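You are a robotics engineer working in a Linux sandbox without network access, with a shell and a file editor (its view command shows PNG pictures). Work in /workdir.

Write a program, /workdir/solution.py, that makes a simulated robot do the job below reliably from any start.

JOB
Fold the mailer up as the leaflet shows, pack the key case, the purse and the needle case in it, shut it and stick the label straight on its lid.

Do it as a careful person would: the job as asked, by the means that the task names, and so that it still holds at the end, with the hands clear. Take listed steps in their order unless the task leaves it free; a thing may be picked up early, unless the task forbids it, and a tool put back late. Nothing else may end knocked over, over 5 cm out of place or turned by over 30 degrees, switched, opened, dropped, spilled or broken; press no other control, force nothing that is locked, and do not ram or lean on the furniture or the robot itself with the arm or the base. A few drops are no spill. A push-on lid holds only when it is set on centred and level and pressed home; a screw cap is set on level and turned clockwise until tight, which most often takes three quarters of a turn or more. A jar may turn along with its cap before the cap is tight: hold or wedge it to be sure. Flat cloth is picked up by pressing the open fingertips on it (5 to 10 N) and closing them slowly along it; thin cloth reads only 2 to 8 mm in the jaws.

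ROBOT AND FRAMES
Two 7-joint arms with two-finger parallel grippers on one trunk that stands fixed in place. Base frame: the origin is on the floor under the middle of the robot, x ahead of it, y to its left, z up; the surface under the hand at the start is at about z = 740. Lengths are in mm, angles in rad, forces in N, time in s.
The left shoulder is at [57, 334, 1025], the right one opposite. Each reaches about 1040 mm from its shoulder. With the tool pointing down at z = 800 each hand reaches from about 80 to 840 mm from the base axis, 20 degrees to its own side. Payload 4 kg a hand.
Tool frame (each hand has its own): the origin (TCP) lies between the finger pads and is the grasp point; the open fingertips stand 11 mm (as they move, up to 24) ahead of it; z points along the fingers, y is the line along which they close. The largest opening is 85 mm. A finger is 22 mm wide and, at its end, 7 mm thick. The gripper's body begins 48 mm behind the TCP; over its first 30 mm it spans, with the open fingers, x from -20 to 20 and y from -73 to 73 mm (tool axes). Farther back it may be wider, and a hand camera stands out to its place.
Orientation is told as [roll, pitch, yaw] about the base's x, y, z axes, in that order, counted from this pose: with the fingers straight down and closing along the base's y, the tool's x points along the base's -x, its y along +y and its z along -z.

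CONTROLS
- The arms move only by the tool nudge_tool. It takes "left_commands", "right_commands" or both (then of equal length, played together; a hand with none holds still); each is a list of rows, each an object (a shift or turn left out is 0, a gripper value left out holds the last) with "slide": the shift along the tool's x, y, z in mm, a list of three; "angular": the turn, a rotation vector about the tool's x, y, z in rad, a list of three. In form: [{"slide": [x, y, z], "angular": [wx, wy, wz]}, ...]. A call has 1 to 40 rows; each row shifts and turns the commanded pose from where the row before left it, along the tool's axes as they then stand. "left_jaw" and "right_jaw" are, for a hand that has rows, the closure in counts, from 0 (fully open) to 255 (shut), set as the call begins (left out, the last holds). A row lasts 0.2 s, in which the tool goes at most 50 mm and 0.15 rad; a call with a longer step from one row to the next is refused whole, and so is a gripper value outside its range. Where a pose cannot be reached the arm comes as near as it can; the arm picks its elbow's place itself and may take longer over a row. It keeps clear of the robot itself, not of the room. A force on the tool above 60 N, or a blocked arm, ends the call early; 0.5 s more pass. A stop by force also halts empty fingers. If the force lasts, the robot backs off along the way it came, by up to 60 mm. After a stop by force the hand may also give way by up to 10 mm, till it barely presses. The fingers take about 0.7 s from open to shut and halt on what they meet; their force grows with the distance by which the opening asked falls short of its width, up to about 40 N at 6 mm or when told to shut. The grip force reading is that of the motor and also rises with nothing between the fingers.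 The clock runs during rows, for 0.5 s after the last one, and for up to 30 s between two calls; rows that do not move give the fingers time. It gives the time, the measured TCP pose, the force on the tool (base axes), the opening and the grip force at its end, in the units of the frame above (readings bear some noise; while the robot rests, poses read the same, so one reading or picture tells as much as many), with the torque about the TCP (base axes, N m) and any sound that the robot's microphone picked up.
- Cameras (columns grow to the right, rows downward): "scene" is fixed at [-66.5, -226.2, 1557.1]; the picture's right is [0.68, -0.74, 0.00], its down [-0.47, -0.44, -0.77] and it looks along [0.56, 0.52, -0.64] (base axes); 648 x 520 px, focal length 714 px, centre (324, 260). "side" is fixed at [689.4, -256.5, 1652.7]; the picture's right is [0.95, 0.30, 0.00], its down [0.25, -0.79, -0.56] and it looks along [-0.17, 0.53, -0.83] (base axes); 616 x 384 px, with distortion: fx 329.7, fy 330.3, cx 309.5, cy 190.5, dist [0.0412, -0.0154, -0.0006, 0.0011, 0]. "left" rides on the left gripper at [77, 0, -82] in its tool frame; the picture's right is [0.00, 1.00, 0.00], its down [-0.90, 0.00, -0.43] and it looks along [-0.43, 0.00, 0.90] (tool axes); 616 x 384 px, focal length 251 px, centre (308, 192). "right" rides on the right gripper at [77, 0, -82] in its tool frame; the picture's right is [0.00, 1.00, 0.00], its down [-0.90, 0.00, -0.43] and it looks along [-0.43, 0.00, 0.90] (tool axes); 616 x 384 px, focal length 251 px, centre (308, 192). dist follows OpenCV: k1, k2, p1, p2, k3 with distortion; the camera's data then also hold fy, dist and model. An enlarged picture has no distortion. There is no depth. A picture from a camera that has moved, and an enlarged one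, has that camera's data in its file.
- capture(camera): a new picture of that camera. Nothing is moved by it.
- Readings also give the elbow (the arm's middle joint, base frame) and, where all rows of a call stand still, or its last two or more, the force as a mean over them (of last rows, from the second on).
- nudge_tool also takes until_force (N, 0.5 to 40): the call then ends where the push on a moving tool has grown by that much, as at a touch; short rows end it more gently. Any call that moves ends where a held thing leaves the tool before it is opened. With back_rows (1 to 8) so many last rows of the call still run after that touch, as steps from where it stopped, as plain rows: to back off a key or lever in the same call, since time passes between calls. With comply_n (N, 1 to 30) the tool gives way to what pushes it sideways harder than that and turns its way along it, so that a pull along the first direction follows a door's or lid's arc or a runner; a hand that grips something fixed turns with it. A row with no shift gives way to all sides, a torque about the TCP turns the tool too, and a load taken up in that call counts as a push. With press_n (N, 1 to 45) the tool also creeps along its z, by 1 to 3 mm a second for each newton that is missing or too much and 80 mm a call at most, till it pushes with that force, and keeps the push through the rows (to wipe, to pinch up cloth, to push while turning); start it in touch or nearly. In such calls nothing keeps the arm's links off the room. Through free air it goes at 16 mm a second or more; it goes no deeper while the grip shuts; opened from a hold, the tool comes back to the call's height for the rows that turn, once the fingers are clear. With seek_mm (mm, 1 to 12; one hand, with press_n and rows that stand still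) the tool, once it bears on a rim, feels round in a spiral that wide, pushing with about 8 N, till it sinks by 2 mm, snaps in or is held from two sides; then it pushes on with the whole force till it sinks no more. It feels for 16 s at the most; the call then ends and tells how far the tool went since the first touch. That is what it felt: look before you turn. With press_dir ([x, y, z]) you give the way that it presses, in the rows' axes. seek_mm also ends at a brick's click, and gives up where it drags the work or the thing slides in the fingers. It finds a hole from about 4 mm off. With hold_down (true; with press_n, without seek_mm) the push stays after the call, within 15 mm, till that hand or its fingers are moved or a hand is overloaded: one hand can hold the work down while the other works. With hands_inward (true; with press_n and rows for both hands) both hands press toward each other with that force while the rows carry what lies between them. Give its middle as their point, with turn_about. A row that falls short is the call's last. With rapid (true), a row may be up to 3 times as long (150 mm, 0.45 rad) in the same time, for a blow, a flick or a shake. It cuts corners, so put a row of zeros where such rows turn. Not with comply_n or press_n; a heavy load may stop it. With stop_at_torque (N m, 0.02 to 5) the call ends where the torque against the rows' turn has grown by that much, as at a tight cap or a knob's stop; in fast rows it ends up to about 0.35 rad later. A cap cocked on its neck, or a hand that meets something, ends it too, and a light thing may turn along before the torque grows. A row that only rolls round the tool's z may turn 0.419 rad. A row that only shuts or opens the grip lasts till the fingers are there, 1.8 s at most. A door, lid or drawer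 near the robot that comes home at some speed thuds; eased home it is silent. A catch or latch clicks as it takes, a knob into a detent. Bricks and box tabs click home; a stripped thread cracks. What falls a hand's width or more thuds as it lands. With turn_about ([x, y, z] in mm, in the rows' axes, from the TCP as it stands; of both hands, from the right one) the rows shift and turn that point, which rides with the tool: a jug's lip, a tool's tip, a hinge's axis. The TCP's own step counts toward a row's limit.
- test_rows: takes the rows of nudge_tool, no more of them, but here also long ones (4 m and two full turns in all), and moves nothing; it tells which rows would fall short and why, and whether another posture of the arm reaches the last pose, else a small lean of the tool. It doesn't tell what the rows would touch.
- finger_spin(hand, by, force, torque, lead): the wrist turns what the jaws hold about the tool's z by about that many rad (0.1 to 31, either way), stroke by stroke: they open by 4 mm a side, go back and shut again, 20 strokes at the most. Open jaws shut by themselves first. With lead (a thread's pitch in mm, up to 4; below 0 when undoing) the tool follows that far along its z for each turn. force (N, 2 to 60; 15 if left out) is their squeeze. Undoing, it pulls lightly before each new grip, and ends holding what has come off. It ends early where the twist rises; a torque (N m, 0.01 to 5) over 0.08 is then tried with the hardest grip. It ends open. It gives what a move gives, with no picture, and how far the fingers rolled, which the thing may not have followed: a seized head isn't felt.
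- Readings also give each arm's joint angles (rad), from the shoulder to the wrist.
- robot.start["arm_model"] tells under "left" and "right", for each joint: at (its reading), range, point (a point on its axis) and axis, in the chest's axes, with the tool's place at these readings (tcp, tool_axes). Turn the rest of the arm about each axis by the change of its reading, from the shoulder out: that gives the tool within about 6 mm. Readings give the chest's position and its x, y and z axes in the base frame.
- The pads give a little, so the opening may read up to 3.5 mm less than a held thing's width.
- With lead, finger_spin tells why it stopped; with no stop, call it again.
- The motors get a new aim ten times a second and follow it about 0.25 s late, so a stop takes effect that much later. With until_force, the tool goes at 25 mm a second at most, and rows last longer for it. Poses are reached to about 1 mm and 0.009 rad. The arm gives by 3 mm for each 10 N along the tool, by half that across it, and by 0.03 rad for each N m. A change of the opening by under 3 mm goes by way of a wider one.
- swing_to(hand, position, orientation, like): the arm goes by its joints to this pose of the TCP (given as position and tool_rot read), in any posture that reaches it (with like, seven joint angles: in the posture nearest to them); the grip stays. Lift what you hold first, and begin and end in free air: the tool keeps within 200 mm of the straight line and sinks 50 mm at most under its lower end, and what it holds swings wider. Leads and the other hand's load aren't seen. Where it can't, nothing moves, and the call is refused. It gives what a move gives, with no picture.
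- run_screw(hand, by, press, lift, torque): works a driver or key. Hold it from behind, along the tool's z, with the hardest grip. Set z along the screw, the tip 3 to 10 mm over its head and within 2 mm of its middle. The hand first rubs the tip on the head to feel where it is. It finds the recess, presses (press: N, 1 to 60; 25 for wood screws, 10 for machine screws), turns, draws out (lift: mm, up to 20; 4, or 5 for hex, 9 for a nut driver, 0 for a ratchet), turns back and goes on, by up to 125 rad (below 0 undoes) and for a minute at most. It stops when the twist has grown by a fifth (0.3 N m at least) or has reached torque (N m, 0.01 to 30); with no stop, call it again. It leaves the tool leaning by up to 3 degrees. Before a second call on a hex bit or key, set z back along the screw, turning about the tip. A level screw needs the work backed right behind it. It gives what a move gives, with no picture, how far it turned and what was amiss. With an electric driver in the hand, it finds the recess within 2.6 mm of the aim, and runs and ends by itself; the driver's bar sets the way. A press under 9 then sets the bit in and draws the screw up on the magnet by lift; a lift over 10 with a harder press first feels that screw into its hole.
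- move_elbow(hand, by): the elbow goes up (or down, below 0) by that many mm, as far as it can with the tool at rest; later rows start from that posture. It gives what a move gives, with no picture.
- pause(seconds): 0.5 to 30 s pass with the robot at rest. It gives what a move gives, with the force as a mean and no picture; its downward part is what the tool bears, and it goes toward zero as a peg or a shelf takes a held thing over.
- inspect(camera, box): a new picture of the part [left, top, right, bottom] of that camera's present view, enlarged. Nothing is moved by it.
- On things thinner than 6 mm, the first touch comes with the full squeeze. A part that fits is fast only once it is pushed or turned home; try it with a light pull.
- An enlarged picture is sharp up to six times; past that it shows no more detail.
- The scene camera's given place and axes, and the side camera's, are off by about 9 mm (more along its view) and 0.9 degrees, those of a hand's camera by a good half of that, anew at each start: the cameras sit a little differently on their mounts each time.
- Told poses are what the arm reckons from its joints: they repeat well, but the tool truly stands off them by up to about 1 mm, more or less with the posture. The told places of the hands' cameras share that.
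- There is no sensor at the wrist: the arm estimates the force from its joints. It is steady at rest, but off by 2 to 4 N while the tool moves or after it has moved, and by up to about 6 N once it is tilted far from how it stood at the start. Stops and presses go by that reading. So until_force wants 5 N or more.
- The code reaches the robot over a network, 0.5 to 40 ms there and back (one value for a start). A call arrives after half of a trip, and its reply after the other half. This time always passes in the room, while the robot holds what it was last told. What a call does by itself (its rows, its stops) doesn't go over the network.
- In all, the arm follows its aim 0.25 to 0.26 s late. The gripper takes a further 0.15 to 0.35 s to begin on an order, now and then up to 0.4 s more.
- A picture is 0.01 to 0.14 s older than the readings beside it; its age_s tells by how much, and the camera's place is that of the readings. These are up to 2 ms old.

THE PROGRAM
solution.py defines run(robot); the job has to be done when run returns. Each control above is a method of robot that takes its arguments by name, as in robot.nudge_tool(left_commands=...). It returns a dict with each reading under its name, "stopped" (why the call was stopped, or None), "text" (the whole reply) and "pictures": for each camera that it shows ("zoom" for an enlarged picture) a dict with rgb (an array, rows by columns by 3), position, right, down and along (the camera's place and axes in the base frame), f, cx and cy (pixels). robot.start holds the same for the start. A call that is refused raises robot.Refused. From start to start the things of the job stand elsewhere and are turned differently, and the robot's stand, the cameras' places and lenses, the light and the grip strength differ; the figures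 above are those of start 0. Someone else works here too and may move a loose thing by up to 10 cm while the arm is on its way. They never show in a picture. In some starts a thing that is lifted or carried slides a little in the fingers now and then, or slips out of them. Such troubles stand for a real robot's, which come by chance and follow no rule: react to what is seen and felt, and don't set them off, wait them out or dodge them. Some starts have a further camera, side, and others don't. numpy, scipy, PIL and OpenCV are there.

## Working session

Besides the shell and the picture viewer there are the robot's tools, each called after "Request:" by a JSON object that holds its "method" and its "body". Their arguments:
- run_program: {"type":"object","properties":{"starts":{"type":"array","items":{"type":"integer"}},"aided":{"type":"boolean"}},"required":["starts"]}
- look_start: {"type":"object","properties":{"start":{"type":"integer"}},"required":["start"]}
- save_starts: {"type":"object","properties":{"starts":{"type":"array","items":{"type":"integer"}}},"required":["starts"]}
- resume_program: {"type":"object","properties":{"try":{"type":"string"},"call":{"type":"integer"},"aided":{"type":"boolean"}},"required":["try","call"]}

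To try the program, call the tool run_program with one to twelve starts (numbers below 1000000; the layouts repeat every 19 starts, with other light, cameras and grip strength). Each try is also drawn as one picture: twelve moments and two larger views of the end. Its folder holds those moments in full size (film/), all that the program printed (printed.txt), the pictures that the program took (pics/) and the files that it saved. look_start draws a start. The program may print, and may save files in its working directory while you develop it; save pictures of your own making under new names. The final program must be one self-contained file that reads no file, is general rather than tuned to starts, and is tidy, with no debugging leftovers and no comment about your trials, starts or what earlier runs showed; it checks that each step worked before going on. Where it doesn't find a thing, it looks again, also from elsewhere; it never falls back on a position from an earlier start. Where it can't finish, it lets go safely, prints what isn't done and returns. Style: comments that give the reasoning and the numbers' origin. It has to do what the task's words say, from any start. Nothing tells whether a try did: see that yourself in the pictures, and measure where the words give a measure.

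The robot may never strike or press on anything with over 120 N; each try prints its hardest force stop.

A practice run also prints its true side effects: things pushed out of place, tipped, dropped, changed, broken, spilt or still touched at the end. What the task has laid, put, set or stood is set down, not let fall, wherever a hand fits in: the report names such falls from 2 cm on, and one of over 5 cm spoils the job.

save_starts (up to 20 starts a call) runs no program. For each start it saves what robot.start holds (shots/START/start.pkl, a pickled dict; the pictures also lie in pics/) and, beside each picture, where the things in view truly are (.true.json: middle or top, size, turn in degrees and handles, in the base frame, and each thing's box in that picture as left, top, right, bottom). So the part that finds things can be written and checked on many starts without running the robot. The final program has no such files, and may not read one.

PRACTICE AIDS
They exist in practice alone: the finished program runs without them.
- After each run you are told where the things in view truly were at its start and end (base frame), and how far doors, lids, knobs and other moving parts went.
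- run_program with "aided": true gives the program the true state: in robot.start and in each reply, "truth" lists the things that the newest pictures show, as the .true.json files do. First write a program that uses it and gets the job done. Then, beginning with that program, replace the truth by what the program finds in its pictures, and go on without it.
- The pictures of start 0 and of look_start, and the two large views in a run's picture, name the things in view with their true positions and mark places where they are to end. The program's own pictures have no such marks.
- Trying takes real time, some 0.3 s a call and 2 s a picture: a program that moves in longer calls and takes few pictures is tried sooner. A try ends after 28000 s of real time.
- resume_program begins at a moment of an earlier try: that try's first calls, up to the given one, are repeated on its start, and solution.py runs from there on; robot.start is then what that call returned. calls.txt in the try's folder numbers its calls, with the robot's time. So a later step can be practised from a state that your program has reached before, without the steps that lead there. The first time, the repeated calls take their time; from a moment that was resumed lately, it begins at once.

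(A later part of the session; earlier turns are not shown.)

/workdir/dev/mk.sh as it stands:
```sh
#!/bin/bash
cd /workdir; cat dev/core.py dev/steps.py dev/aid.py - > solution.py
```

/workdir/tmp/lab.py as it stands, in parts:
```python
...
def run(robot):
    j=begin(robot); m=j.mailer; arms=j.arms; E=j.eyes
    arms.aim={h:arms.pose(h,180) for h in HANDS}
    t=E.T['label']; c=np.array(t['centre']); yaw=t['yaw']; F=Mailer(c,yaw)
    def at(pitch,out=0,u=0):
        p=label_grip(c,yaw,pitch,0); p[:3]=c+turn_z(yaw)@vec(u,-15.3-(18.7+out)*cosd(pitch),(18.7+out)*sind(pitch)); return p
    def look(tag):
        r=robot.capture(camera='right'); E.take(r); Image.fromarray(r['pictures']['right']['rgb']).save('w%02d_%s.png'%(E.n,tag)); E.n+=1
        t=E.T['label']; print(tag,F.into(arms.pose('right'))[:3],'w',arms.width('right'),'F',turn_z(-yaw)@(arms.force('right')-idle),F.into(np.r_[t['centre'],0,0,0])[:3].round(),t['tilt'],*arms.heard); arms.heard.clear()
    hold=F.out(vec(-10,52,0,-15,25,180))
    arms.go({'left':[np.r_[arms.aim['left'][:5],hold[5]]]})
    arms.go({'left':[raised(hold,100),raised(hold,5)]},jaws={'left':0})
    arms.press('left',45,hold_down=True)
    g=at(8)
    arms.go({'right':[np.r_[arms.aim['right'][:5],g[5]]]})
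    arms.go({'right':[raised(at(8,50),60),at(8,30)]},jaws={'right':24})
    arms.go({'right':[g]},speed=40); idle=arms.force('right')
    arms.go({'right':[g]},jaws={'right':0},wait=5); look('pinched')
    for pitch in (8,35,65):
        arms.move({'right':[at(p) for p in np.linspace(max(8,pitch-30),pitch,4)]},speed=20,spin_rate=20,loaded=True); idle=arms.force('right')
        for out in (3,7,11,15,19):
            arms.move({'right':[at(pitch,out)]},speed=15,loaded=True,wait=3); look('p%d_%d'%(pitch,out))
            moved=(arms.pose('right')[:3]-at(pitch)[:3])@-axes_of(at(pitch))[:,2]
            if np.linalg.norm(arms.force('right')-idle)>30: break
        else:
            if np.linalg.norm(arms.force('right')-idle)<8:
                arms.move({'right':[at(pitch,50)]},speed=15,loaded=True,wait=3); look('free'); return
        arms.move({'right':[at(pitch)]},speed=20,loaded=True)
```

Request:
{"method": "run_program", "body": {"starts": [14], "aided": true}}

```text
start 14: the program crashed; ended at 7 s after 5 calls; force stops 0; side effects: none; picture: runs/053_start14/film.png
truly, at the start (base frame, mm): mailer middle [477.0, 252.0, 741.0], turned -118.0 degrees; key case middle [366.0, 452.0, 748.0], turned 36.0 degrees; mailer inside top [481.0, 250.0, 743.0], turned -118.0 degrees; purse middle [617.0, 588.0, 749.0], turned -35.0 degrees; needle case middle [513.0, 540.0, 748.0], turned -33.0 degrees; label middle [602.0, -50.0, 815.0], turned -90.0 degrees; mailer right inner wall middle [380.0, 68.0, 741.0], turned to 0.0 degrees (shut 90.0, open 0.0); mailer right wall top middle [398.0, 101.0, 741.0], turned to 0.0 degrees (shut 90.0, open 0.0); mailer right outer wall middle [415.0, 134.0, 741.0], turned to 0.0 degrees (shut 90.0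, open 0.0); mailer right front ear middle [336.0, 188.0, 741.0], turned to -0.0 degrees (shut 90.0, open 0.0); mailer right back ear middle [504.0, 100.0, 741.0], turned to 0.0 degrees (shut 90.0, open 0.0); mailer right lid wing middle [594.0, 64.0, 741.0], turned to 0.0 degrees (shut 90.0, open 0.0); mailer front wall middle [392.0, 297.0, 741.0], turned to 0.0 degrees (shut 90.0, open 0.0); mailer back wall middle [562.0, 208.0, 741.0], turned to -0.0 degrees (shut 90.0, open 0.0); mailer left front ear middle [450.0, 405.0, 741.0], turned to -0.0 degrees (shut 90.0, open 0.0); mailer left inner wall middle [574.0, 437.0, 741.0], turned to 0.0 degrees (shut 90.0, open 0.0)
truly, at the end (base frame, mm): mailer middle [477.0, 252.0, 741.0], turned -118.0 degrees; key case middle [366.0, 452.0, 748.0], turned 36.0 degrees; mailer inside top [481.0, 250.0, 743.0], turned -118.0 degrees; purse middle [617.0, 588.0, 749.0], turned -35.0 degrees; needle case middle [513.0, 540.0, 748.0], turned -33.0 degrees; label middle [602.0, -50.0, 815.0], turned -90.0 degrees; mailer right lid wing middle [594.0, 64.0, 741.0], turned to 0.0 degrees (shut 90.0, open 0.0); label feeder middle [639.0, -50.0, 777.0], turned -90.0 degrees; mailer right inner wall middle [380.0, 68.0, 741.0], turned to 0.0 degrees (shut 90.0, open 0.0); mailer right wall top middle [398.0, 101.0, 741.0], turned to 0.0 degrees (shut 90.0, open 0.0); mailer lid middle [646.0, 164.0, 741.0], turned to -0.0 degrees (shut 90.0, open 0.0); mailer right outer wall middle [415.0, 134.0, 741.0], turned to 0.0 degrees (shut 90.0, open 0.0); mailer tuck flap middle [726.0, 122.0, 741.0], turned to -0.0 degrees (shut 90.0, open 0.0); mailer right back ear middle [504.0, 100.0, 741.0], turned to 0.0 degrees (shut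 90.0, open 0.0); mailer right front ear middle [336.0, 188.0, 741.0], turned to -0.0 degrees (shut 90.0, open 0.0); mailer back wall middle [562.0, 208.0, 741.0], turned to -0.0 degrees (shut 90.0, open 0.0)
truly, parts that move: mailer right inner wall turns from 90 (shut) to 0 (open) degrees: 0 at the start, 0 to 0 on the way, 0 at the end; mailer right wall top turns from 90 (shut) to 0 (open) degrees: 0 at the start, 0 to 0 on the way, 0 at the end; mailer right outer wall turns from 90 (shut) to 0 (open) degrees: 0 at the start, 0 to 0 on the way, 0 at the end; mailer right front ear turns from 90 (shut) to 0 (open) degrees: -0 at the start, -0 to -0 on the way, -0 at the end; mailer right back ear turns from 90 (shut) to 0 (open) degrees: 0 at the start, 0 to 0 on the way, 0 at the end; mailer right lid wing turns from 90 (shut) to 0 (open) degrees: 0 at the start, 0 to 0 on the way, 0 at the end; mailer front wall turns from 90 (shut) to 0 (open) degrees: 0 at the start, 0 to 0 on the way, 0 at the end; mailer back wall turns from 90 (shut) to 0 (open) degrees: -0 at the start, -0 to -0 on the way, -0 at the end
begin       t0 c[477 252] y-118 p [-315 -194  220] F [0 0 0] 
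   STOP out of reach ['(row 16: joint 6 at its end (1 is at the shoulder); short by 35.0 mm and 0.035 rad)'] ('left', [0.251, 1.276, -0.74, 0.091, 0.365, 2.059, -2.016])
Traceback (most recent call last):
  File "solution.py", line 762, in run
    arms.go({'left':[raised(hold,100),raised(hold,5)]},jaws={'left':0})
    ~~~~~~~^^^^^^^^^^^^^^^^^^^^^^^^^^^^^^^^^^^^^^^^^^^^^^^^^^^^^^^^^^^^
  File "solution.py", line 183, in go
    raise Failed('a move was stopped: ' + stopped[:90])
<run_path>.Failed: a move was stopped: out of reach
```

```bash
cd /workdir && sed -i 's/vec(-10,52,0,-15,25,180)/vec(-5,40,3,-35,0,180)/' tmp/lab.py && dev/mk.sh < tmp/lab.py
```

```text
(no output)
```

Request:
{"method": "run_program", "body": {"starts": [14], "aided": true}}

```text
start 14: the program ran to its end; ended at 52 s after 41 calls; force stops 0; side effects: or label feed is still touched; or label is still touched; picture: runs/054_start14/film.png
truly, at the start (base frame, mm): mailer middle [477.0, 252.0, 741.0], turned -118.0 degrees; key case middle [366.0, 452.0, 748.0], turned 36.0 degrees; mailer inside top [481.0, 250.0, 743.0], turned -118.0 degrees; purse middle [617.0, 588.0, 749.0], turned -35.0 degrees; needle case middle [513.0, 540.0, 748.0], turned -33.0 degrees; label middle [602.0, -50.0, 815.0], turned -90.0 degrees; mailer right inner wall middle [380.0, 68.0, 741.0], turned to 0.0 degrees (shut 90.0, open 0.0); mailer right wall top middle [398.0, 101.0, 741.0], turned to 0.0 degrees (shut 90.0, open 0.0); mailer right outer wall middle [415.0, 134.0, 741.0], turned to 0.0 degrees (shut 90.0, open 0.0); mailer right front ear middle [336.0, 188.0, 741.0], turned to -0.0 degrees (shut 90.0, open 0.0); mailer right back ear middle [504.0, 100.0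, 741.0], turned to 0.0 degrees (shut 90.0, open 0.0); mailer right lid wing middle [594.0, 64.0, 741.0], turned to 0.0 degrees (shut 90.0, open 0.0); mailer front wall middle [392.0, 297.0, 741.0], turned to 0.0 degrees (shut 90.0, open 0.0); mailer back wall middle [562.0, 208.0, 741.0], turned to -0.0 degrees (shut 90.0, open 0.0); mailer left front ear middle [450.0, 405.0, 741.0], turned to -0.0 degrees (shut 90.0, open 0.0); mailer left inner wall middle [574.0, 437.0, 741.0], turned to 0.0 degrees (shut 90.0, open 0.0)
truly, at the end (base frame, mm): mailer middle [477.0, 252.0, 741.0], turned -118.0 degrees; key case middle [366.0, 452.0, 748.0], turned 36.0 degrees; mailer inside top [481.0, 250.0, 743.0], turned -118.0 degrees; purse middle [617.0, 588.0, 749.0], turned -35.0 degrees; needle case middle [513.0, 540.0, 748.0], turned -33.0 degrees; label middle [602.0, -51.0, 829.0], turned -90.0 degrees; label feeder middle [639.0, -51.0, 777.0], turned -90.0 degrees; mailer right lid wing middle [594.0, 64.0, 741.0], turned to 0.0 degrees (shut 90.0, open 0.0); leather gusset middle [593.0, -203.0, 805.0], turned -90.0 degrees; mailer right back ear middle [504.0, 100.0, 741.0], turned to 0.0 degrees (shut 90.0, open 0.0); mailer tuck flap middle [726.0, 122.0, 741.0], turned to -0.0 degrees (shut 90.0, open 0.0); pocket wall middle [534.0, -255.0, 805.0], turned -90.0 degrees; mailer lid middle [646.0, 164.0, 741.0], turned to -0.0 degrees (shut 90.0, open 0.0); plain wall middle [645.0, -255.0, 805.0], turned -90.0 degrees; wall stand middle [590.0, -255.0, 754.0], turned -90.0 degrees; mailer right inner wall middle [380.0, 68.0, 741.0], turned to 0.0 degrees (shut 90.0, open 0.0)
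truly, parts that move: mailer right inner wall turns from 90 (shut) to 0 (open) degrees: 0 at the start, 0 to 0 on the way, 0 at the end; mailer right wall top turns from 90 (shut) to 0 (open) degrees: 0 at the start, 0 to 0 on the way, 0 at the end; mailer right outer wall turns from 90 (shut) to 0 (open) degrees: 0 at the start, 0 to 0 on the way, 0 at the end; mailer right front ear turns from 90 (shut) to 0 (open) degrees: -0 at the start, -0 to -0 on the way, -0 at the end; mailer right back ear turns from 90 (shut) to 0 (open) degrees: 0 at the start, 0 to 0 on the way, 0 at the end; mailer right lid wing turns from 90 (shut) to 0 (open) degrees: 0 at the start, 0 to 0 on the way, 0 at the end; mailer front wall turns from 90 (shut) to 0 (open) degrees: 0 at the start, 0 to 0 on the way, 0 at the end; mailer back wall turns from 90 (shut) to 0 (open) degrees: -0 at the start, -0 to -0 on the way, -0 at the end
begin       t0 c[477 252] y-118 p [-315 -194  220] F [0 0 0] 
pinched [ -0.2 -33.5   3.6] w 0.4 F [ 0.3 -0.7  3.9] [ 1. -0.  2.] 0
p8_3 [ -0.2 -33.4   3.8] w 0.4 F [-1.7  6.5 -2.5] [ 1. -0.  2.] 0
p8_7 [ -0.3 -33.4   3.9] w 0.4 F [-4.2 15.5 -3.3] [ 1. -0.  2.] 0
p8_11 [ -0.3 -33.4   3.9] w 0.4 F [-7.5 24.  -4.9] [ 1. -0.  2.] 0
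p8_15 [ -0.2 -34.7   4.4] w 0.4 F [-8.6 30.1 -8.8] [ 1. -0.  2.] 0
p35_3 [ -0.1 -31.5  12.6] w 0.4 F [-0.7  6.  -4.5] [ 1. -0.  9.] 0
p35_7 [ -0.1 -31.5  12.6] w 0.4 F [ -4.7  13.  -10.7] [ 1. -0.  9.] 0
p35_11 [ -0.1 -31.5  12.7] w 0.4 F [ -3.9  19.6 -15.3] [ 1. -0.  9.] 0
p35_15 [ -0.  -31.8  13. ] w 0.4 F [ -7.2  28.9 -21.8] [ 1. -0.  9.] 0
p65_3 [ -0.3 -24.4  19.6] w 0.4 F [-2.9  2.3 -3.8] [ 1. -0. 14.] 0
p65_7 [ -0.3 -24.4  19.6] w 0.4 F [ -6.    7.3 -11.1] [ 1. -0. 14.] 0
p65_11 [ -0.4 -24.7  19.5] w 0.4 F [ -7.5  14.1 -18.3] [ 1. -0. 14.] 0
p65_15 [ -0.7 -24.8  19.6] w 0.4 F [ -8.5  17.8 -23.9] [ 1. -0. 14.] 0
```

```bash
cd /workdir; ls; cat dev/core.py
```

```text
dev
pics
runs
shots
solution.py
start0
tmp
import re

import cv2
import numpy as np
from scipy.spatial.transform import Rotation

HANDS = ('left', 'right')
TIP = 24.0            # the shut fingertips stand this far ahead of the TCP
CARD = 3.0            # thickness of the board; its creases lie at half of that


class Failed(Exception):
    """A step that could not be done."""


def sind(a):
    return np.sin(np.radians(a))


def cosd(a):
    return np.cos(np.radians(a))


def vec(*a):
    return np.array(a, float)


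def unit(v):
    return np.asarray(v, float) / np.linalg.norm(v)


def wrap(a, period=360.0):
    return (a + period / 2) % period - period / 2


def turn(rotvec):
    return cv2.Rodrigues(np.asarray(rotvec, float))[0]


def turn_z(a):
    return turn([0, 0, np.radians(a)])


# A pose is six numbers: where the shut fingertips are (x, y, z), how many degrees the hand
# leans from upright toward x and toward y, and the bearing of the tool's x (the camera's side).
# Poses are blended number by number, so the wrist always turns the way that is meant.

def axes_of(pose):
    return turn(np.radians([-pose[4], pose[3], 0])) @ turn_z(pose[5]) @ np.diag([1., -1, -1])


def tcp_of(pose):
    return pose[:3] - TIP * axes_of(pose)[:, 2]


def pose_from(tcp, axes, near_spin):
    up = -axes[:, 2]
    lean = up[:2] / max(np.hypot(*up[:2]), 1e-9) * np.degrees(np.arccos(np.clip(up[2], -1, 1)))
    x = turn(np.radians([lean[1], -lean[0], 0])) @ axes[:, 0]
    spin = near_spin + wrap(np.degrees(np.arctan2(x[1], x[0])) - near_spin)
    return np.r_[tcp + TIP * axes[:, 2], lean, spin]


def raised(pose, dz):
    return pose + vec(0, 0, dz, 0, 0, 0)


def swung(pose, pivot, degrees):
    """The pose turned about a point by a rotation vector."""
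    rotation = turn(np.radians(degrees))
    return pose_from(pivot + rotation @ (tcp_of(pose) - pivot), rotation @ axes_of(pose), pose[5])


# Corners of the shut fingers' end, from the tip, in tool axes: the pads and their backing.
TIP_CORNERS = np.array([[sx * x, sy * y, z] for x, y, z in ((11, 6.3, 0), (7, 12.5, -6.5))
                        for sx in (-1, 1) for sy in (-1, 1)])


def touching(point, normal, hold, pads_only=False):
    """The pose in which the fingers' foremost corner along `normal` lies at `point`.

    `hold` is (lean, lean, spin). Across the normal, level, the fingers stay centred on the point.
    """
    corners = (TIP_CORNERS[:4] if pads_only else TIP_CORNERS) @ axes_of(np.r_[0, 0, 0, hold]).T
    depth = corners @ unit(normal)
    weight = np.exp((depth - depth.max()) / 0.5)
    offset = weight @ corners / weight.sum()
    offset += unit(normal) * (depth.max() - offset @ unit(normal))
    across = np.cross(normal, [0, 0, 1])
    if np.linalg.norm(across) > 1e-3:
        offset -= unit(across) * (offset @ unit(across))
    else:
        offset[:2] = 0
    return np.r_[point - offset, hold]


class Arms:
    """Both arms: turns lists of poses into the rows of nudge_tool."""

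    def __init__(self, robot):
        self.robot = robot
        self.reading = robot.start
        self.heard = []
        self.aim = {hand: self.pose(hand, 90.0) for hand in HANDS}

    def note(self, reply):
        if 'left_position' in reply:
            self.reading = reply
        self.heard += re.findall(r'[^\n]*(?:click|thud|crack|sound)[^\n]*', reply['text'])
        return reply

    def pose(self, hand, near_spin=None):
        axes = Rotation.from_euler('xyz', self.reading[hand + '_tool_rot']).as_matrix() @ np.diag([-1., 1, -1])
        return pose_from(np.array(self.reading[hand + '_position'], float), axes,
                         self.aim[hand][5] if near_spin is None else near_spin)

    def force(self, hand):
        return np.array(self.reading[hand + '_contact_force'], float)

    def width(self, hand):
        return self.reading[hand + '_grip_width']

    def rows(self, paths, speed, spin_rate):
        """Rows for hands that pass their n-th poses together, and the pose that each row heads for."""
        at = {hand: self.aim[hand] for hand in paths}
        rows, legs = {hand: [] for hand in paths}, []
        for leg in range(max(map(len, paths.values()))):
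            goal = {hand: path[min(leg, len(path) - 1)] for hand, path in paths.items()}
            seconds = 0.0
            for hand in paths:
                change = np.abs(goal[hand] - at[hand])
                # A row turns 0.15 rad at most (43 degrees a second), a pure roll 0.419 rad.
                rate = spin_rate or (115.0 if change[:5].max() < 1e-6 else 42.0)
                seconds = max(seconds, np.linalg.norm(tcp_of(goal[hand]) - tcp_of(at[hand])) / speed,
                              (np.hypot(*change[3:5]) + change[5]) / rate)
            count = max(1, int(np.ceil(seconds / 0.2 - 1e-6)))     # a row lasts 0.2 s
            for hand in paths:
                steps = np.linspace(at[hand], goal[hand], count + 1)
                for a, b in zip(steps, steps[1:]):
                    axes = axes_of(a)
                    rows[hand].append({'slide': (axes.T @ (tcp_of(b) - tcp_of(a))).tolist(),
                                       'angular': Rotation.from_matrix(axes.T @ axes_of(b)).as_rotvec().tolist()})
            at, legs = goal, legs + [leg] * count
        return rows, legs

    def move(self, paths, speed=200.0, spin_rate=None, jaws=None, wait=0, loaded=False, **options):
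        """Moves hands along {hand: [poses]}; jaws is {hand: opening in mm}.

        The arm is soft, so under load (`loaded`) the aim, not the reading, is where the next
        move starts from. Returns why the move was stopped, or None.
        """
        paths = {hand: [np.asarray(p, float) for p in path] for hand, path in paths.items()}
        for hand, opening in (jaws or {}).items():
            options[hand + '_jaw'] = int(np.clip(round((85.3 - opening) / 0.336), 0, 255)) if opening else 255
        while True:
            rows, legs = self.rows(paths, speed, spin_rate)
            for hand in rows:
                rows[hand] += [{'slide': [0, 0, 0]}] * wait
            for first in range(0, len(legs) + wait, 40):
                reply = self.note(self.robot.nudge_tool(
                    **{hand + '_commands': r[first:first + 40] for hand, r in rows.items()}, **options))
                stopped = reply['stopped'] or ('out of reach' if 'short by' in reply['text'] else None)
                if stopped:
                    print('   STOP', stopped[:110], re.findall(r'\(row[^\n]*short by[^\n]*', reply['text']), *[(h, reply[h + '_joint angles']) for h in rows if 'reach' in stopped])
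                    break
            for hand, path in paths.items():
                self.aim[hand] = path[-1]
                now = self.pose(hand)
                adrift = np.linalg.norm(now[:3] - path[-1][:3]) > 1.5 or np.abs(now[3:] - path[-1][3:]).max() > 0.8
                if stopped or 'press_n' in options or (adrift and not loaded):
                    self.aim[hand] = now
            if not (stopped and 'left the tool' in stopped):
                return stopped
            # Card that merely lay against both fingers counts as held; carry on from that row.
            row = re.search(r'row (\d+)', stopped)
            leg = legs[min(first + int(row[1]) - 1, len(legs) - 1)] if row else legs[-1]
            paths = {hand: path[min(leg, len(path) - 1):] for hand, path in paths.items()}

    def go(self, paths, **options):
        """A move that has to get through."""
        stopped = self.move(paths, **options)
        if stopped:
            raise Failed('a move was stopped: ' + stopped[:90])

    def swing(self, hand, pose, like):
        """Goes to a pose by the joints, ending in the posture nearest to `like`."""
        angles = Rotation.from_matrix(axes_of(pose) @ np.diag([-1., 1, -1])).as_euler('xyz')
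        reply = self.note(self.robot.swing_to(hand=hand, position=tcp_of(pose).tolist(),
                                              orientation=angles.tolist(), like=list(like)))
        self.aim[hand] = self.pose(hand, pose[5])
        if reply['stopped']:
            raise Failed('a move was stopped: ' + reply['stopped'][:90])

    def press(self, hand, newtons, direction=(0, 0, -1), path=None, wait=3, **options):
        way = axes_of(self.aim[hand]).T @ unit(direction)
        return self.move({hand: path or [self.aim[hand]]}, wait=wait, press_n=newtons,
                         press_dir=way.tolist(), **options)


# The blank, as measured flat: u to the right and v toward the lid, from the middle of the bottom.
# Each panel: the panel it hangs on, a point of its crease, the way it points, its outline.

def both_sides(points):
    return points + [(-u, v) for u, v in points[::-1]]


PANELS = {
    'bottom': (None, None, None, both_sides([(98.2, -61.4), (98.2, 61.4)])),
    'front': ('bottom', (0, -61.4), (0, -1), both_sides(
        [(0.1, -119.5), (7.8, -122.7), (11, -130.5), (95, -130.5), (95, -61.4)])),
    'back': ('bottom', (0, 61.4), (0, 1), both_sides([(95, 61.4), (95, 130.2)])),
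    'lid': ('back', (0, 130.2), (0, 1), both_sides([(87, 130.2), (87, 249.6)])),
    'flap': ('lid', (0, 249.6), (0, 1), both_sides(
        [(82.5, 249.6), (82.5, 289), (79.5, 300), (71.5, 308.5), (60, 311.5)])),
}
EAR = [(95, 65), (148.5, 65), (152.5, 69), (152.5, 113.5), (127.5, 127), (95, 128.3)]
SIDE_PANELS = {
    'outer': ('bottom', 98.2, [(98.2, -63.5), (167.3, -63.5), (167.3, 63.5), (98.2, 63.5)]),
    'top': ('outer', 167.3, [(167.3, -59.5), (174.1, -59.5), (174.1, 59.5), (167.3, 59.5)]),
    'inner': ('top', 174.1, [(174.1, -59.5), (242, -56.5), (242, -44), (245, -44), (245, -22), (242, -22),
                             (242, 22), (245, 22), (245, 44), (242, 44), (242, 56.5), (174.1, 59.5)]),
    'front ear': ('front', 95, [(u, -v) for u, v in EAR[::-1]]),
    'back ear': ('back', 95, EAR),
    'wing': ('lid', 87, [(87, 132), (103, 136), (125, 151), (140, 167), (149, 184), (149, 224), (87, 246)]),
}
SIDE = {'left': -1, 'right': 1}
for _side, _s in SIDE.items():
    for _name, (_parent, _u, _outline) in SIDE_PANELS.items():
        PANELS[f'{_side} {_name}'] = (_parent if _parent in PANELS else f'{_side} {_parent}', (_s * _u, 0), (_s, 0),
                                      [(_s * u, v) for u, v in _outline][::_s])


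def panel_frames(angles):
    """For each panel, the turn and shift that take its flat outline to its folded place."""
    frames = {'bottom': (np.eye(3), vec(0, 0, CARD / 2))}
    for name, (parent, point, way, _) in PANELS.items():
        if parent:
            fold = turn(np.radians(angles.get(name, 0.0)) * vec(way[1], -way[0], 0))
            axes, shift = frames[parent]
            point = vec(*point, 0)
            frames[name] = axes @ fold, shift + axes @ (point - fold @ point)
    return frames


class Mailer:
    """Where the mailer is believed to lie and how far each crease is folded, in degrees."""

    def __init__(self, centre, yaw):
        self.centre, self.yaw = np.array(centre, float), yaw
        self.angles = {name: 0.0 for name in PANELS if name != 'bottom'}

    def way(self, direction):
        return turn_z(self.yaw) @ np.asarray(direction, float)

    def out(self, pose):
        """A pose in the mailer's frame, given in the robot's."""
        pose = np.asarray(pose, float)
        return np.r_[self.centre + self.way(pose[:3]), self.way([*pose[3:5], 0])[:2], pose[5] + self.yaw]

    def into(self, pose):
        back = turn_z(-self.yaw)
        return np.r_[back @ (pose[:3] - self.centre), (back @ [*pose[3:5], 0])[:2], pose[5] - self.yaw]
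```

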